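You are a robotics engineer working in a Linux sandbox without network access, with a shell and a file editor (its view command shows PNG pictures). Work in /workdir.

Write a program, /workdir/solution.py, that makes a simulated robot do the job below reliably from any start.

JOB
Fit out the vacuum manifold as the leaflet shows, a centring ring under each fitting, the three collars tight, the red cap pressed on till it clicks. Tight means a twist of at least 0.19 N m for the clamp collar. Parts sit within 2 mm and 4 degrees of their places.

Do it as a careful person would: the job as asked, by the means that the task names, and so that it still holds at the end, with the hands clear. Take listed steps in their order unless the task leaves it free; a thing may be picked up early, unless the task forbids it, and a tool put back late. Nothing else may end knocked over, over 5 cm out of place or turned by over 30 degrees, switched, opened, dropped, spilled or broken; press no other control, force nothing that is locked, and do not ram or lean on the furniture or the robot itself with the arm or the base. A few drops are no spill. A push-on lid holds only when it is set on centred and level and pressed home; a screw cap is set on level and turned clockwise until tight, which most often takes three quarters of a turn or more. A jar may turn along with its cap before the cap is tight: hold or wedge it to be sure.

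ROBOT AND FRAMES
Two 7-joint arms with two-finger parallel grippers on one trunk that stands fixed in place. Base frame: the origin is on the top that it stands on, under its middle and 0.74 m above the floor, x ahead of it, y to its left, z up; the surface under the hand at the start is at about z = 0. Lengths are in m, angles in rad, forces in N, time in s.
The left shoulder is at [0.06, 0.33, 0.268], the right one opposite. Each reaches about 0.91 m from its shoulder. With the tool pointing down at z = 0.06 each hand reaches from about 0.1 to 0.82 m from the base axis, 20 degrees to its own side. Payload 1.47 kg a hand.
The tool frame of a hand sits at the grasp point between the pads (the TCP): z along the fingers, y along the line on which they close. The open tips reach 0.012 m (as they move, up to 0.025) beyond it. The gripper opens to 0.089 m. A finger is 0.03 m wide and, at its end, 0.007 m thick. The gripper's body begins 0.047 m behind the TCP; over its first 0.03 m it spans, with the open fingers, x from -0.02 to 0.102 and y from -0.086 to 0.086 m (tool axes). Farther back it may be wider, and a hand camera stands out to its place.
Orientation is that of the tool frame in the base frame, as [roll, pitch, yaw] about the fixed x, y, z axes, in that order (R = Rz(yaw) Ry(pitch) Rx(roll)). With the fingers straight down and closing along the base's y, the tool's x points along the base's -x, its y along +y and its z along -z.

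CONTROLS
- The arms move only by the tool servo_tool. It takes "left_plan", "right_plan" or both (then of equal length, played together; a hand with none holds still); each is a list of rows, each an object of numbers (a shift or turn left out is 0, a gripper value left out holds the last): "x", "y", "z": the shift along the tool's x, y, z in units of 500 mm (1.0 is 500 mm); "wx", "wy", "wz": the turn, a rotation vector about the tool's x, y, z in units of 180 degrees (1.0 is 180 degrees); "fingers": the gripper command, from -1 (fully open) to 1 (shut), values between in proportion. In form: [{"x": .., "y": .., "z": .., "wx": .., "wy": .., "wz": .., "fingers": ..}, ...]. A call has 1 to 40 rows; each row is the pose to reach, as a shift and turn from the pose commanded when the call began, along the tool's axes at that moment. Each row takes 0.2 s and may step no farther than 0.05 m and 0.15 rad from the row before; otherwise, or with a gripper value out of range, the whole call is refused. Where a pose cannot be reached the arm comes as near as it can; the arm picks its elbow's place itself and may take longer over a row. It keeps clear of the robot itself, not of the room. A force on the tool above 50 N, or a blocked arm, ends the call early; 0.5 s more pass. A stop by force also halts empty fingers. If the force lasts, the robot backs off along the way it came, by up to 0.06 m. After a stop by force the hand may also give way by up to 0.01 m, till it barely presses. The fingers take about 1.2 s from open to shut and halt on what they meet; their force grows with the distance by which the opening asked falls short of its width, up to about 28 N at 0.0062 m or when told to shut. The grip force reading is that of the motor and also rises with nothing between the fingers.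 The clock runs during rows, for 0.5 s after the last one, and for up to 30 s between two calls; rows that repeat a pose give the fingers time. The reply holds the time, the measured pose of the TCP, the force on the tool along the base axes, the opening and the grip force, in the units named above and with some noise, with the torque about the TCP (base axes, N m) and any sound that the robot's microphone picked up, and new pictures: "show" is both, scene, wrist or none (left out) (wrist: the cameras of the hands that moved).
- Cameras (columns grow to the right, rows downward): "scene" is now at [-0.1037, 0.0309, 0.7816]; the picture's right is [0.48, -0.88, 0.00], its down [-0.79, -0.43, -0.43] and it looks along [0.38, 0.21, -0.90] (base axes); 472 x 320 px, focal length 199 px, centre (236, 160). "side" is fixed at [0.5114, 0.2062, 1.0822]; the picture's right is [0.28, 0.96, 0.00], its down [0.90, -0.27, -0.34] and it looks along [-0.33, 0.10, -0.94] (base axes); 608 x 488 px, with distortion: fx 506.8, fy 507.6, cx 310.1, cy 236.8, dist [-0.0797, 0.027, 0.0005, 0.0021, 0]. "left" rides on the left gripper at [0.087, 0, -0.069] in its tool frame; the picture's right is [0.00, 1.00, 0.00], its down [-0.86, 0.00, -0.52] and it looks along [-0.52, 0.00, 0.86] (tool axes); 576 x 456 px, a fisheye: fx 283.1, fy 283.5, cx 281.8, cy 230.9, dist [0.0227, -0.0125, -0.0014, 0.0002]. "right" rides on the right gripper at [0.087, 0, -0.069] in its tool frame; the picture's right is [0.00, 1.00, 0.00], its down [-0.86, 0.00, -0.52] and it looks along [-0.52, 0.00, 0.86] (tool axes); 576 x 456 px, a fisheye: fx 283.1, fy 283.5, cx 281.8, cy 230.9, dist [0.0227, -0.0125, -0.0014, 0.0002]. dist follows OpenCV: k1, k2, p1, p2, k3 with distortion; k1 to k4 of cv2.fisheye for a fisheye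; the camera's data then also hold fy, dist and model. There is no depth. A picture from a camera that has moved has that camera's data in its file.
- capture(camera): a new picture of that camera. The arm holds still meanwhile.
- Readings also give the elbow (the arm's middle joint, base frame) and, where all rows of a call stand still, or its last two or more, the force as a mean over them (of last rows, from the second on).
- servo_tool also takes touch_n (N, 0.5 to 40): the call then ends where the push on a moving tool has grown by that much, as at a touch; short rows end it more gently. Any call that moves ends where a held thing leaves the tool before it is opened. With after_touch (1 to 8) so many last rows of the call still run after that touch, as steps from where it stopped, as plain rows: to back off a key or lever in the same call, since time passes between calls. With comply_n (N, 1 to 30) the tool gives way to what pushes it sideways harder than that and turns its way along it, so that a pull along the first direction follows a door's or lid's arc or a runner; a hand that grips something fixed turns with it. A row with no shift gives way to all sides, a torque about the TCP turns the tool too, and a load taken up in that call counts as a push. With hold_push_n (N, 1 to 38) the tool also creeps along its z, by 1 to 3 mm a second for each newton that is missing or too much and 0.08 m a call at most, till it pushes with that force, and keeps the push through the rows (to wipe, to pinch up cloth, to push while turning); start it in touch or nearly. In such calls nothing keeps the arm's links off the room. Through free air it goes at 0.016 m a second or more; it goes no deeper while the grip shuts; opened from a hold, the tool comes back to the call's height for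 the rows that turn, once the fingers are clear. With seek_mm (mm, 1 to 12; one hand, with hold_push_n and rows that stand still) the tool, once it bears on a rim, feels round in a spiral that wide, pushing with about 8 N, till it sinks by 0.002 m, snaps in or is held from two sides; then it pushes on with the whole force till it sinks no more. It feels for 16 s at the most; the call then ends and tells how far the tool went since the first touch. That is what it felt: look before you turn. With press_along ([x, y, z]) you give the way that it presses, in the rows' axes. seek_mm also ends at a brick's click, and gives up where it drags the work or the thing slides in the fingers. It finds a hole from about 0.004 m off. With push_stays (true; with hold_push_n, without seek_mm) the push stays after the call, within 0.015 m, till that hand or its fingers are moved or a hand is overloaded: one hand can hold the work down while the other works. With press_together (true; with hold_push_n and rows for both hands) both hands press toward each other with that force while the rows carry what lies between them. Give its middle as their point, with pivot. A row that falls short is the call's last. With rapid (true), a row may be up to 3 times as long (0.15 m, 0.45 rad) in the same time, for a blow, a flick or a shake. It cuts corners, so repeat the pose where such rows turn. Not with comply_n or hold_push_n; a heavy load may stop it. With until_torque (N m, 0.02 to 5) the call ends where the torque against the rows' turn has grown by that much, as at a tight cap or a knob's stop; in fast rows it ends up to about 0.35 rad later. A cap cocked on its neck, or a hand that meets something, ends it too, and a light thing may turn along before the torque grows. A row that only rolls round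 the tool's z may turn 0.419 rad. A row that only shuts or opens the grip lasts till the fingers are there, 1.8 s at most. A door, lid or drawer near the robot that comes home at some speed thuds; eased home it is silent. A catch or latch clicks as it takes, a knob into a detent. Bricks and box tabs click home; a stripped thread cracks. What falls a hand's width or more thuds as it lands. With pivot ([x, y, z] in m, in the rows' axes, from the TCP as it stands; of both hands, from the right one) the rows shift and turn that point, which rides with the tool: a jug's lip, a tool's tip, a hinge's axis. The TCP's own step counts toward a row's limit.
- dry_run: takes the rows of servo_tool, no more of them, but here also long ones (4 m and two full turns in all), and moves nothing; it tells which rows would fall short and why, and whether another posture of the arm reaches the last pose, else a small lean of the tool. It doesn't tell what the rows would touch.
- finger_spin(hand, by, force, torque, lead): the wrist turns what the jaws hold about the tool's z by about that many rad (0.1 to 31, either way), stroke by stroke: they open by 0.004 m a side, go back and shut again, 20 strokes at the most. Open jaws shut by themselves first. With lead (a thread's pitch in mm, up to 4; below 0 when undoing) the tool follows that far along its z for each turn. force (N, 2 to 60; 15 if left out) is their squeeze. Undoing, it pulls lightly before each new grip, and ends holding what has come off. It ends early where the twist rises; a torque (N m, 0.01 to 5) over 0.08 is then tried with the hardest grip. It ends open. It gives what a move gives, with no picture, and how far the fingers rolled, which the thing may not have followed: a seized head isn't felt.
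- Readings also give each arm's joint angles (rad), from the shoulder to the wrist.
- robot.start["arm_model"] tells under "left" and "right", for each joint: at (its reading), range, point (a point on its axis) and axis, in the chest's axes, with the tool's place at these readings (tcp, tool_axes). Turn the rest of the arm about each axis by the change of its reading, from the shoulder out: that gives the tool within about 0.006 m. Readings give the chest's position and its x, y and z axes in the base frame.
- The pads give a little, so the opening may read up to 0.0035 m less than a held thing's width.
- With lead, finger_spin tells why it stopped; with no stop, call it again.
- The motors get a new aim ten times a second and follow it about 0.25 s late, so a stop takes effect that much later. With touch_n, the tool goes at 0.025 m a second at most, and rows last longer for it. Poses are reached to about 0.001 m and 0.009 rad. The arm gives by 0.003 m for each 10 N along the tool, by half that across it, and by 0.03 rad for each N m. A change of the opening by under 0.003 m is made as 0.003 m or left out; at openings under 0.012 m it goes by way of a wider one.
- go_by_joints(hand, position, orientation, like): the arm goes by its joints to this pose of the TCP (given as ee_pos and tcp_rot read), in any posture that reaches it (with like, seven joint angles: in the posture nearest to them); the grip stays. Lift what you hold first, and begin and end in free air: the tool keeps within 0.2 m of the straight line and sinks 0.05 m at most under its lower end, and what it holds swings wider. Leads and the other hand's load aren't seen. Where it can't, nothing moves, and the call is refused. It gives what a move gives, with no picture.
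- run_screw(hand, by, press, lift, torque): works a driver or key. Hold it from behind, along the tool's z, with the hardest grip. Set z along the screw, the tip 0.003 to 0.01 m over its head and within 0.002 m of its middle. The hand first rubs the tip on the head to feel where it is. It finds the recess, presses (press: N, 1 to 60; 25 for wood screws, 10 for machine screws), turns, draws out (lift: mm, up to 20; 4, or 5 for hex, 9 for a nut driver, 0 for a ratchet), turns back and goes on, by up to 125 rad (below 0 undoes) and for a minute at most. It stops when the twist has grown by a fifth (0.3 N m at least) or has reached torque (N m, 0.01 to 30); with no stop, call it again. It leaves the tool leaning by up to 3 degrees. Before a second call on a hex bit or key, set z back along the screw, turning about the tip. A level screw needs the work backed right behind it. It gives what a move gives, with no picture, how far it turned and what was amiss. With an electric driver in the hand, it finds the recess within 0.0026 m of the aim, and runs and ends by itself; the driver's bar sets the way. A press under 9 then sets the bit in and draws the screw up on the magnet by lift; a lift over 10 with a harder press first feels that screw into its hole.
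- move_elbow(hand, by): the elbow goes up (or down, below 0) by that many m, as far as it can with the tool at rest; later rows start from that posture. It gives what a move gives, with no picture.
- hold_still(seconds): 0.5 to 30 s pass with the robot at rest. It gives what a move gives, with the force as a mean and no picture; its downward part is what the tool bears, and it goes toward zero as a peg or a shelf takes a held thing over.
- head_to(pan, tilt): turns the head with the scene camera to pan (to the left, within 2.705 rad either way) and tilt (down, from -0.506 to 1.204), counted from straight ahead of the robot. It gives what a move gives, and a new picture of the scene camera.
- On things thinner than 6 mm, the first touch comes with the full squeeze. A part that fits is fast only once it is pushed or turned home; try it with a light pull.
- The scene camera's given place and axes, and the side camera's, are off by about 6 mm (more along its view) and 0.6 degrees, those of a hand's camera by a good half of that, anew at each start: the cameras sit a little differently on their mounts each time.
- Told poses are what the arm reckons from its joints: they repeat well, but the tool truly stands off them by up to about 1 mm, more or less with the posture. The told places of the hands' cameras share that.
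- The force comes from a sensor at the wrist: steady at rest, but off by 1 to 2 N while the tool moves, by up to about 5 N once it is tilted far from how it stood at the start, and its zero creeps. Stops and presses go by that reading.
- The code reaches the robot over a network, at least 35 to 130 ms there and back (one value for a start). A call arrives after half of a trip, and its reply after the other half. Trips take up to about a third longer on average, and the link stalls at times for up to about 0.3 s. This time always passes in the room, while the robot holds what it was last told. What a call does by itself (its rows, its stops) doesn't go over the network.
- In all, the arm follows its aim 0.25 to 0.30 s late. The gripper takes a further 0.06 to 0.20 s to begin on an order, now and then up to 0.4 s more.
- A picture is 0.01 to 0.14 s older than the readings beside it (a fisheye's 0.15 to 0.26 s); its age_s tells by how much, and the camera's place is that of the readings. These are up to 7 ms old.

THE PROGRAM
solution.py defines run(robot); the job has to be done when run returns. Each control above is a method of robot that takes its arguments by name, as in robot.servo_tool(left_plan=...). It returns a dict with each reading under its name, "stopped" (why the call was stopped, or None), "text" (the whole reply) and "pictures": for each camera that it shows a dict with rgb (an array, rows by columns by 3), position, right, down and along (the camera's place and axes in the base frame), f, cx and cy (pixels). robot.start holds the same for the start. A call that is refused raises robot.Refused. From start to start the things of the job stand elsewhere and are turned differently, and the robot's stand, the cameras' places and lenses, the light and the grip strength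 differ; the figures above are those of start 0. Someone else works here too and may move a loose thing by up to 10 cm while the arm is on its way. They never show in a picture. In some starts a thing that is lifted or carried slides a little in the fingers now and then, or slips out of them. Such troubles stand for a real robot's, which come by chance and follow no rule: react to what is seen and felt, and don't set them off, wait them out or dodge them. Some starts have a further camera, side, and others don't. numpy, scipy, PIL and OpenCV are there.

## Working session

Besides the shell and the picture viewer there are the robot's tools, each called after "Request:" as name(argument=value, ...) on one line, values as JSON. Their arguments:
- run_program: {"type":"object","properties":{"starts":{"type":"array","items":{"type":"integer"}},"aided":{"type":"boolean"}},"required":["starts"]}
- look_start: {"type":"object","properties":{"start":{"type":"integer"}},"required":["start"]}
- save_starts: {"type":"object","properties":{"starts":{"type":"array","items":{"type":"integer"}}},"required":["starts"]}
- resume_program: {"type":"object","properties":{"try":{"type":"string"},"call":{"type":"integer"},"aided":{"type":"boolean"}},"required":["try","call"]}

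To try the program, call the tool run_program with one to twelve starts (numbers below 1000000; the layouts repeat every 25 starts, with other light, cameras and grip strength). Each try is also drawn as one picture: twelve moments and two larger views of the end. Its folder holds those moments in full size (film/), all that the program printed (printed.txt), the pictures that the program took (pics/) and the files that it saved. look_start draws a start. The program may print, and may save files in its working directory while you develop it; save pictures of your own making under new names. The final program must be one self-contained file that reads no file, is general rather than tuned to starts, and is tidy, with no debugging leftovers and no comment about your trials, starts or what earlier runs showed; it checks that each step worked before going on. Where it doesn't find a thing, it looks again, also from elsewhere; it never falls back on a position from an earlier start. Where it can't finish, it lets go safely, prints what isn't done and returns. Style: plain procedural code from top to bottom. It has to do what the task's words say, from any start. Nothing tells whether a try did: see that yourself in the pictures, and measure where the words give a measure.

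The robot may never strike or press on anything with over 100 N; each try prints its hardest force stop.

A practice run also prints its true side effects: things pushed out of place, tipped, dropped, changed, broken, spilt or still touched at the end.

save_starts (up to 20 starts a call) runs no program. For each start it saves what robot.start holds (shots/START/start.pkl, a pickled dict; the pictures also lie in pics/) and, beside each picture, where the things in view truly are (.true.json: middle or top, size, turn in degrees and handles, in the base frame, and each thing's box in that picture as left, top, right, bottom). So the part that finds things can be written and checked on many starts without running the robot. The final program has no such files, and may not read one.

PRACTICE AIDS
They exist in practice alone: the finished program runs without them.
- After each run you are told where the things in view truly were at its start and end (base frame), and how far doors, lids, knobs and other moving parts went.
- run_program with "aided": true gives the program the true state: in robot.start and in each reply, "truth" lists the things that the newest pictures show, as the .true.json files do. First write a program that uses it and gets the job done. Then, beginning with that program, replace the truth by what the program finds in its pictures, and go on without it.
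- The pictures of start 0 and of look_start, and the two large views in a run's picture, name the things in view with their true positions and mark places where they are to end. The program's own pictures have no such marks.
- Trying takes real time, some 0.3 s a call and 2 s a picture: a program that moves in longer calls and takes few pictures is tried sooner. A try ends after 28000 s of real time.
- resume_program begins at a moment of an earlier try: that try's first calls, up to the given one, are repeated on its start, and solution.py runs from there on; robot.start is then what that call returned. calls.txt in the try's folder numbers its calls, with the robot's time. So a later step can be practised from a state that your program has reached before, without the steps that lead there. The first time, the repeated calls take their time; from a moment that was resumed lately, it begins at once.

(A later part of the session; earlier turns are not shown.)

```bash
cd /workdir && cat src/c_see.py src/d_parts.py
```

```text
# ---------------------------------------------------------------- pictures

PITCH = 0.09
BORE_Z = 0.070
LEAFLET = np.array([[-0.21, 0, 0], [0.21, 0, 0], [0.21, 0.139, 0.263], [-0.21, 0.139, 0.263]])


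def as_view(picture, error=np.zeros(6)):
    """A picture with its camera's data, corrected by the error of the camera's mount."""
    left, _, right = np.linalg.svd(np.array([picture[name] for name in ("right", "down", "along")]).T)
    view = SimpleNamespace(
        told=(np.array(picture["position"], float), left @ right), dist=picture.get("dist"),
        focal=np.array([picture["f"], picture.get("fy", picture["f"])]), middle=np.array([picture["cx"], picture["cy"]]))
    rgb = cv2.GaussianBlur(np.asarray(picture["rgb"], np.float32), (0, 0), 0.7) + 12
    view.colour = np.log(rgb)
    view.grey = view.colour.mean(2)
    slope = cv2.Sobel(rgb, -1, 1, 0, scale=1 / 8) + 1j * cv2.Sobel(rgb, -1, 0, 1, scale=1 / 8)
    strength = np.sqrt((np.abs(slope) ** 2).mean(2)) + 1e-3
    weakest = 0.03 * cv2.blur(rgb.mean(2), (9, 9))
    edges = (slope ** 2).mean(2) / strength / (cv2.dilate(strength, np.ones((5, 5))) + weakest)
    view.edges = np.dstack([edges.real, edges.imag]).astype(np.float32)
    view.soft_edges = cv2.GaussianBlur(view.edges, (0, 0), 1.5)
    return remounted(view, error)


def remounted(view, error):
    place, axes = view.told
    view.place, view.axes = place + axes @ error[:3], axes @ from_rotvec(error[3:])
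    return view


def lens_curve(view, angle):
    return np.polyval(np.append(view.dist[::-1], 1), angle ** 2)


def project(view, points):
    local = (points - view.place) @ view.axes
    if view.dist is None:
        return view.middle + view.focal * local[..., :2] / np.maximum(local[..., 2:], 1e-3)
    off_axis = norm(local[..., :2])[..., None] + 1e-12
    angle = np.minimum(np.arctan2(off_axis, local[..., 2:]), 1.5)
    return view.middle + view.focal * local[..., :2] * angle * lens_curve(view, angle) / off_axis


def rays(view, pixels):
    flat = (pixels - view.middle) / view.focal
    if view.dist is None:
        return unit(np.concatenate([flat, np.ones_like(flat[..., :1])], -1)) @ view.axes.T
    angle = bent = norm(flat)[..., None]
    for _ in range(5):
        angle = bent / lens_curve(view, angle)
    return np.concatenate([unit(flat) * np.sin(angle), np.cos(angle)], -1) @ view.axes.T


def sample(image, pixels):
    flat = np.ascontiguousarray(pixels, np.float32).reshape(-1, 2)
    padded = np.resize(flat, (len(flat) // 1024 + 1, 1024, 2))
    values = cv2.remap(image, padded, None, cv2.INTER_LINEAR, borderMode=cv2.BORDER_REPLICATE)
    return values.reshape((-1,) + image.shape[2:])[:len(flat)].reshape(pixels.shape[:-1] + image.shape[2:])


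def depth_rays(view):
    height, width = view.grey.shape
    return rays(view, np.stack(np.meshgrid(np.arange(1, width, 3), np.arange(1, height, 3)), -1)).astype(np.float32)


def depth_map(view, centres, radii):
    """How far the camera sees before it meets one of these balls, for every third pixel."""
    ways = depth_rays(view)
    offsets = (centres - view.place).astype(np.float32)
    apart = norm(offsets) > radii + 0.012
    offsets, radii = offsets[apart], radii[apart].astype(np.float32)
    along = ways @ offsets.T
    met = (along > 0) & (dot(offsets, offsets) - along ** 2 < radii ** 2)
    depth = np.where(met, along - radii / 2, 9).min(-1)
    if view.dist is not None:
        depth[(ways @ view.axes[:, 2] < 0.58) | (ways @ view.axes[:, 1] > 0.55)] = 0
    return depth


def in_sight(view, points):
    """Whether points lie in the picture with nothing of the robot before them."""
    pixels = project(view, points)
    inside = ((pixels > 3) & (pixels < np.array(view.grey.shape[::-1]) - 4)).all(-1)
    cells = np.where(inside[..., None], pixels // 3, 0).astype(int)
    return inside & (view.depth[cells[..., 1], cells[..., 0]] > norm(points - view.place))


def trunk_balls():
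    rows = [(*point, radius) for a, b, radius in MAST[:3] for point in np.linspace(a, b, 2 + int(norm(np.subtract(b, a)) / 0.015))]
    rows = [row for row in rows if row[2] < 0.55] + [(0, 0, 0.01, 0.05)]
    rows += [(x, y, 0.098, 0.016) for x in np.arange(-0.07, 0.07, 0.015) for y in (-0.016, 0, 0.016)]
    for x, y, _ in SHOULDER.values():
        rows += [(x, y, z, 0.05) for z in np.arange(0.03, 0.27, 0.025)] + [(x, y, 0, 0.064), (x - 0.07, y, 0.03, 0.028)]
    return np.array(rows)


def robot_balls(job):
    """Centres and radii of balls that cover the robot as it stands."""
    trunk = trunk_balls()
    arms = [body_balls(hand, reading(job, hand, "joint angles"), reading(job, hand, "width")) for hand in HANDS]
    return np.vstack([trunk[:, :3]] + [arm[0][0] for arm in arms]), np.concatenate([trunk[:, 3]] + [arm[1] for arm in arms])


def look(job, camera):
    if camera in HANDS:
        order(job, "hold_still", seconds=0.5)
    view = as_view(order(job, "capture", camera=camera)["pictures"][camera], job.mount_error[camera])
    view.depth = depth_map(view, *robot_balls(job))
    return view


def level_grid(centre, reach, step):
    line = np.arange(-reach, reach + step / 2, step)
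    return np.stack(np.meshgrid(centre[0] + line, centre[1] + line, 0.0, indexing="ij"), -1)[:, :, 0]


def ring_mean(layer, inner, outer, step):
    """Mean of a map over an annulus round each of its cells."""
    distance = norm(level_grid((0, 0), step * np.ceil(outer / step), step))
    kernel = np.clip((outer - distance) / step + 0.5, 0, 1) * np.clip((distance - inner) / step + 0.5 + (inner == 0), 0, 1)
    return cv2.filter2D(layer.astype(np.float32), -1, (kernel / kernel.sum()).astype(np.float32))


def peaks(layer, apart, count):
    """Cells of the highest local maxima of a map."""
    cells = np.argwhere((layer == ndimage.maximum_filter(layer, apart)) & (layer > 0))
    return tuple(cells[np.argsort(-layer[tuple(cells.T)])[:count]].T)


def placed(points, frames_xy_yaw):
    """Points of a thing that stands on the table, for each (x, y, yaw) of it."""
    poses = np.asarray(frames_xy_yaw, float)
    return points @ np.swapaxes(rot_z(poses[..., 2]), -1, -2) + (poses * [1, 1, 0])[..., None, :]


def step_across(view, poses, inner, outer):
    """How much brighter a picture is at some points of a thing than at their partners just outside."""
    inner, outer = placed(inner, poses), placed(outer, poses)
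    step = sample(view.grey, project(view, inner)) - sample(view.grey, project(view, outer))
    return np.clip(step, -0.25, 0.25) * 4 * (in_sight(view, inner) & in_sight(view, outer))


def find_manifold(view):
    """(x, y, yaw) of the middle port with x towards PUMP and the labels towards -y, and how sure that is."""
    step = 0.002
    grid = level_grid((0.25, 0), 0.6, step) + BORE_Z * UP
    layer = sample(view.grey, project(view, grid))
    bores = (ring_mean(layer, 0.013, 0.019, step) - ring_mean(layer, 0, 0.008, step)) * in_sight(view, grid)
    cells = peaks(bores, 9, 150)
    spots, darkness = grid[cells], np.minimum(bores[cells], 0.6)
    label = np.array([(x, y, 0.006) for x in np.linspace(-0.12, 0.12, 17) for y in (-0.0315, -0.0505)])
    beside = label + np.tile([[0, 0.009, 0], [0, -0.009, 0]], (17, 1))
    best = (0.0, None)
    for a, c in np.argwhere(np.abs(norm(spots[:, None] - spots) - 2 * PITCH) < 0.01):
        b = norm(spots - (spots[a] + spots[c]) / 2).argmin()
        if norm(spots[b] - (spots[a] + spots[c]) / 2) < 0.006:
            along = spots[c] - spots[a]
            pose = np.append(spots[[a, b, c], :2].mean(0), np.arctan2(along[1], along[0]))
            shifts = np.linspace(-0.006, 0.006, 5)[:, None] * [-np.sin(pose[2]), np.cos(pose[2]), 0]
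            score = darkness[[a, b, c]].min() + step_across(view, pose + shifts, label, beside).mean(-1).max()
            best = max(best, (score, pose), key=lambda found: found[0])
    return best


def find_leaflet(views, manifold):
    """(x, y, yaw) of the middle of the leaflet's foot, and how sure that is."""
    rim = np.concatenate([np.linspace(LEAFLET[k - 1], LEAFLET[k], 12)[1:-1] for k in range(4)])
    inward = np.repeat([np.cross(np.cross(LEAFLET[1] - LEAFLET[0], LEAFLET[3] - LEAFLET[0]), LEAFLET[k] - LEAFLET[k - 1])
                        for k in range(4)], 10, 0)
    best = np.append(placed(np.array([[0, 0.25, 0]]), manifold)[0, :2], manifold[2])
    for reach, step, swing, turns in ((0.45, 0.015, 0.7, 19), (0.02, 0.004, 0.08, 9)):
        spots = level_grid(best, reach, step).reshape(-1, 3)
        spots = spots[np.abs(((spots - manifold * [1, 1, 0]) @ rot_z(manifold[2]))[:, 1] - 0.25) < 0.2]
        poses = (spots[:, None] + (best[2] + np.linspace(-swing, swing, turns))[:, None] * UP).reshape(-1, 3)
        offset = unit(inward) * (0.004 + step / 2)
        scores = np.mean([step_across(view, poses, rim + offset, rim - offset).mean(-1) for view in views], 0)
        best = poses[scores.argmax()]
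    return scores.max(), best


def mask_furniture(job, view):
    """Let the leaflet and the manifold with its parts hide what lies behind them, as the robot does."""
    pipe = [(x, 0, 0.036) for x in np.arange(-0.12, 0.121, 0.012)] + [(x, 0, 0.056) for x in (-PITCH, 0, PITCH)]
    balls = [(*centre, 0.021) for centre in placed(np.array(pipe), job.manifold)]
    balls += [(*part.foot + (top - radius / 3) * UP, radius) for part in job.parts if part.port is not None
              for radius, top in SHAPES[part.kind].steps]
    depth = np.minimum(view.depth, depth_map(view, np.array(balls)[:, :3], np.array(balls)[:, 3]))
    corner, across, _, up = placed(LEAFLET, job.leaflet)
    face = np.linalg.inv(np.array([across - corner, up - corner, unit(np.cross(across - corner, up - corner))]))
    eye, ways = (view.place - corner) @ face, depth_rays(view) @ face
    reach = -eye[2] / (ways[..., 2] + 1e-9)
    met = (reach > 0) & (np.abs(eye[:2] + reach[..., None] * ways[..., :2] - 0.5) < 0.54).all(-1)
    return SimpleNamespace(**{**vars(view), "depth": np.where(met, np.minimum(depth, reach - 0.03), depth)})


# ---------------------------------------------------------------- the parts

def round_shape(section, rims, walls):
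    """A turned part, from millimetres: its half section (r, z), its rims (r, z, rounding) and walls (r, z, z)."""
    solid = np.zeros((320, 120), np.uint8)
    cv2.fillPoly(solid, [np.round(4 * np.array(section)).astype(np.int32)], 1)
    solid = cv2.erode(solid, np.ones((3, 3)), borderType=cv2.BORDER_REPLICATE)
    radius, height = np.max(section, 0) / 1000
    steps = [(r / 1000, z / 1000) for r, z in section if not any(p >= r and q >= z and (p, q) != (r, z) for p, q in section)]
    return SimpleNamespace(solid=solid > 0, rims=np.array(rims) / 1000, walls=np.reshape(walls, (-1, 3)) / 1000,
                           radius=radius, height=height, steps=steps, section=np.array(section) / 1000)


FLANGE = [(0, 0), (20, 0), (20, 5), (12, 5)]
FLANGE_RIMS = [(20, 1, 0), (20, 5, 0), (14, 0, 0)]
SHAPES = {
    "port": round_shape([(0, 0), (20.5, 0), (20.5, 4), (14, 4), (14, 0)], [(10.3, 0, 0)], []),
    "ring": round_shape([(10.5, 0), (13, 0), (13, 3), (16.3, 3), (17.5, 5), (16.3, 7), (13, 7), (13, 10), (10.5, 10)],
                        [(15, 5.1, 2.7), (13, 9.7, 0), (10.4, 9.7, 0)], []),
    "gauge": round_shape(FLANGE + [(12, 20), (15, 21), (15, 66), (13.5, 69), (0, 69)],
                         FLANGE_RIMS + [(14.7, 21, 0), (13.5, 69, 0)], [(15, 22, 65)]),
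    "valve": round_shape(FLANGE + [(12, 37), (13.3, 38), (13.3, 53), (12.2, 55), (0, 55)],
                         FLANGE_RIMS + [(13.2, 38, 0), (12.2, 55, 0)], [(13.3, 39, 53)]),
    "nozzle": round_shape(FLANGE + [(12, 26), (6.3, 31), (6.1, 54.3), (0, 54.3)],
                          FLANGE_RIMS + [(12, 26, 0), (6.5, 30.5, 0), (6.1, 54.3, 0)], [(12, 8, 25), (6.5, 32, 52)]),
    "collar": round_shape([(21, 0), (26.7, 0), (26.7, 22), (16.3, 22), (16.3, 15), (21, 15)],
                          [(26.8, 0.7, 0), (26.6, 21.8, 0), (16.3, 21.5, 0), (21, 0.3, 0), (16.3, 15.3, 0)], [(26.7, 2, 21)]),
    "cap": round_shape([(0, 0), (10.5, 0), (10.5, 21.5), (5, 23), (0, 23)],
                       [(10.5, 0.5, 0), (10.3, 21.5, 0), (7.4, 0, 0)], [(10.5, 2, 21)]),
    "clamped nozzle": round_shape([(0, 0), (26.7, 0), (26.7, 11), (12, 11), (12, 26), (6.3, 31), (6.1, 54.3), (0, 54.3)],
                                  [(26.6, 10.8, 0), (12, 26, 0), (6.5, 30.5, 0), (6.1, 54.3, 0)], [(12, 12, 25), (6.5, 32, 52)])}
# What gives a part away: weights of red, green and blue (or edges), its height, and annuli (from, to, weight).
DARK = (-1 / 3, -1 / 3, -1 / 3)
CLUES = {"ring": (DARK, 0.005, [(0.0135, 0.0175, 1), (0.021, 0.026, -0.5), (0, 0.012, -0.5)]),
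         "gauge": ((-0.5, -0.5, 1), 0.062, [(0, 0.012, 1), (0.034, 0.042, -1)]),
         "valve": ((-0.5, 1, -0.5), 0.05, [(0, 0.011, 1), (0.028, 0.036, -1)]),
         "nozzle": (None, 0.008, [(0, 0.022, 2), (0.036, 0.046, -2)]),
         "collar": (DARK, 0.014, [(0.016, 0.024, 1), (0.036, 0.042, -1)]),
         "cap": ((1, -0.5, -0.5), 0.015, [(0, 0.008, 1), (0.02, 0.028, -1)])}
PEG_Z = 0.016
# Angles from upright at which a fallen part may come to rest.
TILTS = {"ring": (0, 0.35, 0.7, 1.1, 1.5), "gauge": (0, 1.65), "valve": (0, 1.7), "nozzle": (0, 1.85),
         "collar": (0, 0.35, np.pi / 2, np.pi - 0.35, np.pi), "cap": (0, np.pi / 2, np.pi)}


def axes_along(axis):
    """Some frame whose z is this axis."""
    first = unit(np.cross([0.6, 0.8, 0.013], axis))
    return np.stack([first, np.cross(axis, first), axis], -1)


def outline(shape, foot, axis, eye):
    """Points, and directions, of the edges that a part shows to an eye."""
    axes = axes_along(axis)
    eye = (eye - foot) @ axes
    points, tangents = [], []
    for radius, z, rounding in shape.rims:
        out = rot_z(np.linspace(0, 2 * np.pi, int(radius / 0.0003), endpoint=False))[:, :, 0]
        tangents.append(np.cross(UP, out))
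        points.append(radius * out + z * UP + rounding * unit(np.cross(tangents[-1], eye - radius * out - z * UP)))
    for radius, low, high in shape.walls:
        heights = np.arange(low, high, 0.0016)[:, None]
        for side in (1, -1) if norm(eye[:2]) > 1.2 * radius else ():
            out = rot_z(np.arctan2(eye[1], eye[0]) + side * np.arccos(radius / norm(eye[:2])))[:, 0]
            points.append(radius * out + heights * UP)
            tangents.append(np.tile(UP, (len(heights), 1)))
    points, tangents = np.concatenate(points), np.concatenate(tangents)
    probes = points[:, None] + unit(eye - points)[:, None] * np.geomspace(0.0015, 0.07, 24)[:, None]
    rows, columns = (probes[..., 2] * 4000).astype(int), (norm(probes[..., :2]) * 4000).astype(int)
    free = ~(shape.solid[np.clip(rows, 0, 319), np.minimum(columns, 119)] & (rows >= 0)).any(1)
    return foot + points[free] @ axes.T, tangents[free] @ axes.T


def edge_match(view, points, tangents, shifts, soft=False):
    """For each shift of an outline, how well the picture's edges run along it; and its length in pixels."""
    pixels = project(view, points + shifts[:, None])
    way = project(view, points + 0.001 * tangents) - project(view, points)
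    length = norm(way)
    way = unit(way)
    edges = sample(view.soft_edges if soft else view.edges, pixels)
    along = edges[..., 0] * (way[:, 1] ** 2 - way[:, 0] ** 2) - edges[..., 1] * 2 * way[:, 0] * way[:, 1]
    return along @ length / (1.05 * length.sum() + 1e-6), 1.6 * length.sum()


def fit_outline(view, kind, foot, axis=UP, reach=0.008, ways=np.eye(3)[:2]):
    """Shift a part along two ways till its outline lies on the picture's edges; gives the match and its foot."""
    pixel = norm(foot - view.place) / view.focal[0]
    score = 0.0
    for reach, step in ((reach, pixel), (1.5 * pixel, pixel / 6)):
        points, tangents = outline(SHAPES[kind], foot, axis, view.place)
        seen = in_sight(view, points)
        if seen.mean() < 0.3:
            return 0.0, foot
        shifts = level_grid((0, 0), reach, step)[..., :2].reshape(-1, 2) @ ways
        scores, _ = edge_match(view, points[seen], tangents[seen], shifts)
        score, foot = scores.max(), foot + shifts[scores.argmax()]
    return score, foot


def weight_of(view, points):
    """How much a picture counts for these points: more from near and from above, nothing where they are hidden."""
    offset = view.place - points
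    return in_sight(view, points) * (offset[..., 2] > 0.45 * norm(offset)) * (view.focal[0] / 283 * 0.25 / norm(offset)) ** 2


def clue_map(views, kind, points, step):
    """How much each place of a level grid looks like such a part, over several pictures."""
    mix, _, annuli = CLUES[kind]
    total, weights = np.zeros(points.shape[:2]), np.full(points.shape[:2], 0.03)
    for view in views:
        weight = weight_of(view, points)
        if weight.any():
            layer = sample(norm(view.edges) if mix is None else view.colour @ np.float32(mix), project(view, points))
            free = (weight > 0).astype(np.float32)
            shares = [ring_mean(free, inner, outer, step) for inner, outer, _ in annuli]
            clue = sum(factor * ring_mean(layer * free, inner, outer, step) / (share + 1e-3)
                       for (inner, outer, factor), share in zip(annuli, shares))
            weight = weight * (shares[0] > 0.5) * (np.min(shares, 0) > 0.3)
            total, weights = total + weight * clue, weights + weight
    return total / weights


def confirm(views, kind, foot, axis=UP, reach=0.008):
    """Fit a part in the three pictures that show it best; gives the mean match and its foot."""
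    body = foot + np.linspace(0, SHAPES[kind].height, 3)[:, None] * axis
    weights = np.array([weight_of(view, body).mean() for view in views])
    best = [k for k in np.argsort(-weights)[:3] if weights[k] > max(0.1, weights.max() / 3)]
    if not best:
        return 0.0, foot
    scores, feet = zip(*(fit_outline(views[k], kind, foot, axis, reach) for k in best))
    return np.average(scores, weights=weights[best]), np.average(feet, 0, weights[best] * (np.array(scores) + 1e-3) ** 2)


def rest_height(kind, axis):
    """Height of a part's foot over the surface on which it rests with this axis."""
    radius, z = SHAPES[kind].section.T
    return (radius * norm(axis[:2]) - z * axis[2]).max()


def likely_axes(kind):
    size = max(SHAPES[kind].radius, SHAPES[kind].height / 2)
    axes = []
    for tilt in TILTS[kind]:
        count = 1 + int(2 * np.pi * abs(np.sin(tilt)) * size / 0.006)
        axes += list(rot_z(np.arange(count) * 2 * np.pi / count) @ [np.sin(tilt), 0, np.cos(tilt)])
    return axes


def evidence(view, kind, middle, axis, shifts, soft=False):
    """For each shift of a part, the length of edges in a picture that it explains, less those that are missing."""
    points, tangents = outline(SHAPES[kind], middle - axis * SHAPES[kind].height / 2, axis, view.place)
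    seen = np.flatnonzero(in_sight(view, points))[::2 if soft else 1]
    if len(seen) < 10:
        return np.zeros(len(shifts))
    match, length = edge_match(view, points[seen], tangents[seen], shifts, soft)
    return (match - (0.12 if soft else 0.2)) * length


def polish(views, kind, middle, axis):
    """Move and tip a part till it fits several pictures best; gives the evidence, its middle and its axis."""
    cube = np.array(list(itertools.product((0, -1, 1), repeat=3)))
    size = max(SHAPES[kind].radius, SHAPES[kind].height / 2)
    for step in (0.003, 0.002, 0.002, 0.001, 0.001, 0.001, 0.0005, 0.0005):
        axes = unit(axis + np.array([[0, 0], [1, 0], [-1, 0], [0, 1], [0, -1]]) @ axes_along(axis).T[:2] * step / size)
        scores = np.array([sum(evidence(view, kind, middle, tipped, step * cube, step > 0.001) for view in views) for tipped in axes])
        best = np.unravel_index(scores.argmax(), scores.shape)
        axis, middle = axes[best[0]], middle + step * cube[best[1]]
    return scores.max(), middle, axis


def pose_in(views, kind, spot, reach):
    """The pose (match, foot, axis) in which a part that has fallen near a spot fits some pictures best."""
    half, trials = SHAPES[kind].height / 2, []
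    for axis in likely_axes(kind):
        middle = spot + (rest_height(kind, axis) + half * axis[2]) * UP
        total, normal, moment = 0.0, 0.02 * np.outer(UP, UP), 0.02 * middle[2] * UP
        for view in views:
            shifts = level_grid((0, 0), reach, 2 * norm(middle - view.place) / view.focal[0]).reshape(-1, 3)
            scores = evidence(view, kind, middle, axis, shifts, soft=True)
            seen_at = middle + shifts[scores.argmax()]
            across = np.eye(3) - np.outer(unit(seen_at - view.place), unit(seen_at - view.place))
            total, normal, moment = total + scores.max(), normal + across, moment + across @ seen_at
        trials.append((total, np.linalg.solve(normal, moment), axis))
    starts = [trial[1:] for trial in sorted(trials, key=lambda trial: -trial[0])[:2 * len(views)]]
    starts += [(middle, -axis) for middle, axis in starts[:2] if kind in ("cap", "collar")]
    _, middle, axis = max((polish(views, kind, *start) for start in starts), key=lambda found: found[0])
    match = np.mean([fit_outline(view, kind, middle - half * axis, axis, reach=0.001)[0] for view in views])
    if kind == "ring" and axis[2] < 0:
        axis = -axis
    if abs(axis[2]) > 0.99:
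        axis = np.sign(axis[2]) * UP
    return match, middle - half * axis, axis
```

```bash
cd /workdir && cat src/e_room.py src/f_find.py
```

```text
# ---------------------------------------------------------------- getting about

PORT_TOP = 0.074
WORK_AREA = np.array([[-0.58, -0.30], [0.58, 0.36]])
BACK_LIMIT = 0.47
CLUTTER_TOP = 0.07
SWINGS = np.linspace(-2.8, 2.8, 15)
YAWS = np.arange(24) * np.pi / 12


def block(pose, low, high):
    """The six planes of a box that is given in the frame (x, y, yaw) of a thing on the table."""
    axes, origin = rot_z(pose[2]).T, pose * [1, 1, 0]
    return np.vstack([np.c_[axes, axes @ origin + high], np.c_[-axes, -(axes @ origin + low)]])


def port_place(manifold, port):
    return placed(np.array([[(port - 1) * PITCH, 0, BORE_Z]]), manifold)[0]


def part_balls(kind, foot, axis):
    """Balls (x, y, z, radius) that cover a part."""
    shape, balls = SHAPES[kind], []
    for z in np.linspace(0.006, shape.height - 0.004, 1 + int(shape.height / 0.018)):
        radius = max(r for r, top in shape.steps if top > z - 0.005)
        ring = rot_z(np.arange(6) * np.pi / 3) @ [max(radius - 0.007, 0), 0, z]
        balls.append(np.c_[foot + ring @ axes_along(axis).T, np.full(6, 0.008)])
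    return np.vstack(balls)


def room_for(job, hand, without=(), cluttered=False):
    """What an arm has to keep clear of, with the other arm as a bare column; cluttered fills the table."""
    face = unit(np.cross(LEAFLET[1] - LEAFLET[0], LEAFLET[3] - LEAFLET[0])) @ rot_z(job.leaflet[2]).T
    solids = [np.vstack([block(job.leaflet, [-0.225, -0.012, -1], [0.225, 0.21, 0.275]),
                         np.append(face, face[:2] @ job.leaflet[:2] + 0.012)]),
              block(job.manifold, [-2, BACK_LIMIT, -1], [2, 2, 2]),
              block(job.manifold, [-0.156, -0.057, -1], [0.156, 0.037, 0.008])]
    if cluttered:
        solids.append(block(job.manifold, [-2, -2, -1], [2, 2, CLUTTER_TOP]))
    elif job.stand is not None:
        solids.append(block(job.stand, [-0.102, -0.03, -1], [0.102, 0.03, PEG_Z - 0.005]))
    posts = [(*port_place(job.manifold, port)[:2], 0.021, PORT_TOP) for port in range(3) if port not in without]
    capsules = [(*placed(np.array([[-0.12, 0, 0.036], [0.12, 0, 0.036]]), job.manifold), 0.021)]
    for part in job.parts:
        shape = SHAPES[part.kind]
        if part.foot is None or part in without:
            continue
        if part.axis[2] < 0.9:
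            capsules += [(ball[:3], ball[:3], ball[3]) for ball in part_balls(part.kind, part.foot, part.axis)]
        else:
            posts += [(*part.foot[:2], radius, part.foot[2] + top) for radius, top in shape.steps]
    column = SHOULDER[OTHER[hand]] + np.arange(-0.2, 0.61, 0.05)[:, None] * UP
    return {"posts": posts, "capsules": capsules, "solids": solids, "other arm": (column, np.where(column[:, 2] < 0.2, 0.03, 0.065))}


def beside_other_arm(job, hand, room):
    centres, radii, _ = body_balls(OTHER[hand], reading(job, OTHER[hand], "joint angles"), reading(job, OTHER[hand], "width"))
    return {**room, "other arm": (centres[0], radii)}


def ranked_postures(job, hand, pose, room, width, load=None, margin=0.004):
    """Postures for a tool pose that keep a margin to everything, the best first, with their costs."""
    joints = postures(hand, *pose, count=60)
    costs = awkwardness(joints) + 0.02 * norm(joints - reading(job, hand, "joint angles")) ** 2
    joints, costs = joints[np.argsort(costs)[:40]], np.sort(costs)[:40]
    if not len(joints) or clearance(hand, joints[:1], room, width, load, hand_only=True)[0] < margin:
        return joints[:0], costs[:0]
    gaps = clearance(hand, joints, room, width, load)
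    costs = costs + 60 * np.maximum(0, 0.02 - gaps)
    ranks = [k for k in np.argsort(costs) if gaps[k] >= margin]
    return joints[ranks], costs[ranks]


def drive(job, hand, goal):
    start = reading(job, hand, "joint angles")
    room = beside_other_arm(job, hand, room_for(job, hand, cluttered=True))
    path = joint_path(hand, start, goal, room, reading(job, hand, "width"), job.grip[hand] and job.grip[hand].balls)
    if path is None:
        raise Setback(f"no free way for the {hand} arm")
    for joints in path:
        go_by_joints(job, hand, start, joints)
        start = joints


def parked_choice(job, hand, needed):
    """The upright posture of an arm that leaves most room for these postures of the other, and that room."""
    now = reading(job, hand, "joint angles")
    choices = np.tile(PARKED, (len(SWINGS) + 1, 1))
    choices[:, 0], choices[:, 6] = np.append(now[0], SWINGS), now[6] if job.parked[hand] else now[6] / 2
    centres, radii, _ = body_balls(OTHER[hand], needed, FULL_WIDTH)
    room = room_for(job, hand)
    room["other arm"] = (centres.reshape(-1, 3), np.tile(radii, len(centres)))
    gaps = clearance(hand, choices, room, FULL_WIDTH)
    best = np.argmax(np.minimum(gaps, 0.025) - 0.001 * np.abs(choices[:, 0] - now[0]))
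    return choices[best], gaps[best]


def park(job, hand, needed=()):
    """Stand an arm upright, swung away from where the other arm is and needs to go."""
    joints, gap = parked_choice(job, hand, np.vstack([reading(job, OTHER[hand], "joint angles"), *needed]))
    if gap < 0:
        joints, _ = parked_choice(job, hand, needed)
        park(job, OTHER[hand], [joints])
    if norm(joints - reading(job, hand, "joint angles")) > 0.1:
        drive(job, hand, joints)
    job.parked[hand] = True


def travel(job, hand, goal, later=()):
    park(job, OTHER[hand], [goal, *later])
    job.parked[hand] = False
    drive(job, hand, goal)


def viewpoint(job, hand, target, distance, yaws, slant):
    """The cheapest posture from which the hand's camera has a free look at a point, with its cost."""
    room = room_for(job, hand, cluttered=True)
    best = (np.inf, None)
    for yaw in yaws:
        axes = pointing_down(yaw)
        eye = target - distance * axes @ [-np.sin(slant), 0, np.cos(slant)]
        sight = np.linspace(target + 0.03 * unit(eye - target), eye, 25)
        if min(gap_to_trunk(sight[1:]).min() - 0.01, gap_to_things(sight, {**room, "posts": [], "solids": room["solids"][:1]}).min()) < 0:
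            continue
        joints, costs = ranked_postures(job, hand, (eye - axes @ CAMERA_AT, axes), room, FULL_WIDTH, margin=0.015)
        if len(joints) and costs[0] < best[0] and parked_choice(job, OTHER[hand], joints[:1])[1] > 0.005:
            best = (costs[0], joints[0])
    return best


def look_from(job, hand, joints):
    travel(job, hand, joints)
    if reading(job, hand, "width") < FULL_WIDTH - 0.005:
        set_opening(job, hand, FULL_WIDTH)
    return look(job, hand)


def calibrate(job, hand):
    """Look at the bores from all sides, and from that find how the camera sits and where the manifold is."""
    middle = port_place(job.manifold, 1)
    stations = [viewpoint(job, hand, middle, distance, yaw + np.array([-0.25, 0, 0.25]), slant)[1]
                for yaw, (distance, slant) in zip(np.arange(8) * np.pi / 4, itertools.cycle([(0.16, 0.5), (0.27, 0.3)]))]
    views = [look_from(job, hand, joints) for joints in sorted((j for j in stations if j is not None), key=lambda j: j[6])]
    solve_mount(job, hand, views)
    return views


def solve_mount(job, hand, views):
    guess = np.concatenate([job.mount_error[hand], job.manifold])

    def misses(values):
        pixels = [project(remounted(view, values[:6]), port_place(values[6:], port)) - pixel for view, port, pixel in seen]
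        return np.concatenate(pixels + [values[:6] / [0.01, 0.01, 0.01, 0.02, 0.02, 0.02]])

    for reach in (0.028, 0.004, 0.002):
        seen = []
        for view, port in itertools.product(views, range(3)):
            score, centre = fit_outline(remounted(view, guess[:6]), "port", port_place(guess[6:], port), reach=reach)
            if score > 0.4:
                seen.append((view, port, project(view, centre)))
        if len(seen) < 8:
            raise Setback(f"the {hand} camera does not make out the ports")
        guess = least_squares(misses, guess, loss="cauchy", f_scale=max(0.5, reach * 150), x_scale=0.001).x
    if np.median(np.abs(misses(guess))) > 0.8:
        raise Setback(f"the {hand} camera's views of the ports disagree")
    job.mount_error[hand], job.manifold, job.manifold_for[hand] = guess[:6], guess[6:], guess[6:]


# ---------------------------------------------------------------- finding the parts

KIT = ["collar"] * 3 + ["gauge", "valve", "cap"] + ["ring"] * 3 + ["nozzle"]
# The least clue and the least match of the outline with which a part counts as found.
LEAST = {"ring": (0.3, 0.38), "gauge": (0.25, 0.25), "valve": (0.2, 0.25), "nozzle": (0.03, 0.26),
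         "collar": (0.45, 0.28), "cap": (0.45, 0.3)}
GRID_STEP = 0.003


class Part:
    """A part's kind, the middle of its foot (None while it is held or lost), its axis, and the port it sits on."""

    def __init__(self, kind):
        self.kind, self.foot, self.axis, self.port = kind, None, UP, None
        self.fallen = self.fast = False


def work_grid(job, step=GRID_STEP):
    lines = (np.arange(low, high, step) for low, high in WORK_AREA.T)
    cells = np.stack(np.meshgrid(*lines, 0.0, indexing="ij"), -1)[:, :, 0]
    return placed(cells.reshape(-1, 3), job.manifold).reshape(cells.shape)


def free_table(job, points, without=(), height=0.007):
    """How far places on the table are from the furniture, the robot's trunk and the known parts."""
    room = room_for(job, "left", list(without) + [0, 1, 2] + [part for part in job.parts if part.port is not None])
    room["solids"] = room["solids"][:3]
    points = points * [1, 1, 0] + height * UP
    return np.minimum(gap_to_things(points, room), gap_to_trunk(points))


def best_apart(found):
    found.sort(key=lambda sighting: -sighting[0])
    return [(match, foot) for k, (match, foot) in enumerate(found) if all(norm(foot - better) > 0.03 for _, better in found[:k])]


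def sightings(job, views, kind, grid, without=()):
    """Places (match, foot) on a grid where pictures may show a standing part of this kind, the likeliest first."""
    free = free_table(job, grid, without) > SHAPES[kind].radius - 0.006
    found = []
    for level in (PEG_Z, 0.0) if kind == "ring" else (0.0,):
        clues = clue_map(views, kind, grid + (level + CLUES[kind][1]) * UP, GRID_STEP) * free
        cells = peaks(clues * (clues > LEAST[kind][0]), 7, 20 if kind == "nozzle" else 5)
        found += [confirm(views, kind, foot + level * UP, reach=0.012) for foot in grid[cells]]
    return best_apart(found)


def fallen_sightings(job, views, kind, grid, promise):
    """Places (match, middle) where pictures may show a part of this kind in any pose, the likeliest first."""
    free = free_table(job, grid, height=0.012) > 0.004
    clues = np.max([clue_map(views, kind, grid + height * UP, GRID_STEP) for height in (0.016, CLUES[kind][1])], 0)
    found = []
    for spot in grid[peaks(clues * free * (clues > 0.35 * LEAST[kind][0]) * promise ** 0.25, 11, 8 if kind == "nozzle" else 3)]:
        view = max(views, key=lambda view: weight_of(view, spot + 0.02 * UP))
        match, foot, axis = pose_in([view], kind, spot, 0.025)
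        found.append((match, (foot + axis * SHAPES[kind].height / 2) * [1, 1, 0]))
    return best_apart(found)


def note_stand(job):
    rings = np.array([part.foot for part in job.parts if part.kind == "ring" and part.foot[2] > 0.01])
    if len(rings) == 3:
        along = np.linalg.svd(rings - rings.mean(0))[2][0]
        job.stand = np.append(rings.mean(0)[:2], np.arctan2(along[1], along[0]))


def look_at(job, target, distance, yaws=YAWS[::2], slants=(0.3, 0.7)):
    """A picture of a place from whichever hand gets there best, or None."""
    for slant in slants:
        _, joints, hand = min(((*viewpoint(job, hand, target, distance, yaws, slant), hand) for hand in HANDS),
                              key=lambda option: option[0])
        if joints is not None:
            return mask_furniture(job, look_from(job, hand, joints))
    return None


def inspect(job, part, spot):
    """Look closely at a spot from two sides, and take the part as found if it fits there in some pose."""
    views = [look_at(job, spot + 0.01 * UP, 0.19, slants=(0.45, 0.2)) or look_at(job, spot, 0.28)]
    if not views[0]:
        return
    facing = np.arctan2(*(spot - views[0].place)[1::-1])
    for turns in ((2.6, 3.14, -2.6), (2.0, 1.5, -1.5, -2.0), (1.0, -1.0)):
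        if not views[1:]:
            views += filter(None, [look_at(job, spot + 0.01 * UP, 0.19, facing + np.array(turns), (0.45, 0.2))])
    match, foot, axis = pose_in(views, part.kind, spot, 0.025)
    note("inspect %.2f" % match, 1000 * foot, 10 * axis)
    middle = foot + axis * SHAPES[part.kind].height / 2
    if match > LEAST[part.kind][1] and free_table(job, middle, height=middle[2]) > 0:
        foot[2] = max(foot[2], rest_height(part.kind, axis))
        if foot[2] < rest_height(part.kind, axis) + 0.0025:
            foot[2] = rest_height(part.kind, axis)
        part.foot, part.axis, part.fallen = foot, axis, False


def lost_parts(job):
    return [part for part in job.parts if part.foot is None]


def take_stock(job, views, grid, promise, thorough):
    """Accept the missing parts that pictures show well; gives (part, spot) for those that need a closer look."""
    hunches = []
    for kind in dict.fromkeys(part.kind for part in lost_parts(job)):
        lost = [part for part in lost_parts(job) if part.kind == kind]
        if thorough or any(part.fallen for part in lost):
            hunches += [(lost[0], spot) for match, spot in fallen_sightings(job, views, kind, grid, promise) if match > 0.2]
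            continue
        for match, foot in sightings(job, views, kind, grid):
            if lost and match > LEAST[kind][1] and max(weight_of(view, foot + 0.02 * UP) for view in views) > 0.35:
                lost[0].axis, lost.pop(0).foot = UP, foot
            elif lost and match > 0.17:
                hunches.append((lost[0], foot * [1, 1, 0]))
    return hunches


def search(job, views, near=None):
    """Look about till no part is missing: near a place at first, if one is given, or else over the whole table."""
    grid = work_grid(job)
    promise = 1.0 if near is None else 0.03 + np.exp(-(norm(grid - near * [1, 1, 0]) / 0.12) ** 2)
    promise = promise * (free_table(job, grid, height=0.012) > 0.004)
    followed = []
    for count in range(20):
        seen = sum((weight_of(view, grid + 0.02 * UP) for view in views), np.zeros(grid.shape[:2]))
        need = ring_mean(promise * np.exp(-seen / 0.4), 0, 0.05, GRID_STEP) * (promise > 0)
        if views and (near is not None or count > 5 or need.max() < 0.5):
            hunches = take_stock(job, views, grid, promise, count > 10)
            for part, spot in [hunch for hunch in hunches if all(norm(hunch[1] - old) > 0.025 for old in followed)][:2]:
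                if part.foot is None:
                    followed.append(spot)
                    inspect(job, part, spot)
            if not lost_parts(job):
                return
        target = grid[np.unravel_index(need.argmax(), need.shape)]
        promise = promise * (1 - 0.9 * np.exp(-(norm(grid - target) / 0.06) ** 2))
        views = views + list(filter(None, [look_at(job, target, 0.3)]))
    raise Setback("not found: " + ", ".join(part.kind for part in lost_parts(job)))


def refit(view, part):
    """Fit a part again in a close picture, also at other heights or upside down; gives the match, foot and axis."""
    match, foot = fit_outline(view, part.kind, part.foot, part.axis, reach=0.012)
    best = (match, foot, part.axis)
    if part.kind == "ring" and part.axis[2] == 1 and part.foot[2] < 0.03:
        for level in (0.0, PEG_Z):
            match, foot = fit_outline(view, "ring", np.append(part.foot[:2], level), reach=0.018)
            best = (match, foot, UP) if match > best[0] + 0.03 else best
    if part.kind in ("cap", "collar") and abs(part.axis[2]) == 1:
        middle = foot + part.axis * SHAPES[part.kind].height / 2
        shifts = level_grid((0, 0), 0.0016, 0.0004).reshape(-1, 3)
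        upright, inverted = (evidence(view, part.kind, middle, axis, shifts).max() for axis in (UP, -UP))
        axis = -UP if inverted > 1.25 * max(upright, 1) else UP
        best = (match, middle - axis * SHAPES[part.kind].height / 2, axis)
    return best


def recheck(job, view, target):
    """Find a part and its neighbours again in a close picture; True if all still stand as they stood."""
    loose = [part for part in job.parts if part.port is None]
    before = {part: part.foot for part in loose}
    unsure = [part for part in loose if part is not target
              and fit_outline(view, part.kind, part.foot, part.axis)[0] < 0.75 * LEAST[part.kind][1]]
    match, foot, axis = refit(view, target)
    note("hover %.2f" % match, 1000 * (foot - target.foot))
    if match > 0.85 * LEAST[target.kind][1]:
        target.foot, target.axis = foot, axis
    else:
        target.foot = None
    grid = level_grid(before[target], 0.13, GRID_STEP)
    for kind in dict.fromkeys(part.kind for part in unsure):
        for match, foot in sightings(job, [view], kind, grid, unsure):
            movers = [part for part in unsure if part.kind == kind and norm(part.foot - foot) < 0.13]
            if movers and match > LEAST[kind][1] + 0.06 and (target.foot is not None or kind != target.kind):
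                part = min(movers, key=lambda mover: norm(mover.foot - foot))
                part.foot, part.axis = foot, UP
                unsure.remove(part)
    if target.foot is None:
        search(job, [view], before[target])
        return False
    return all(norm(part.foot - before[part]) < 0.007 for part in loose)


def find_furniture(job):
    """Find the manifold and the leaflet with the head's camera, turning the head and the arms if need be."""
    pan, tilt = job.state["head pan, tilt"]
    views = []
    for more_pan, swing in itertools.product((0.0, -0.5, 0.5), (0.0, 0.9)):
        if views:
            order(job, "head_to", pan=float(pan + more_pan), tilt=float(tilt))
            for hand in HANDS if swing else ():
                joints = reading(job, hand, "joint angles")
                go_by_joints(job, hand, joints, np.append(joints[0] - swing * np.sign(joints[0]), joints[1:]))
        views.append(look(job, "scene"))
        sure, job.manifold = max(map(find_manifold, views), key=lambda found: found[0])
        if sure > 0.9:
            sure, job.leaflet = max((find_leaflet([view], job.manifold) for view in views), key=lambda found: found[0])
            if sure > 0.45:
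                return
    raise Setback("the manifold and the leaflet were not found")
```

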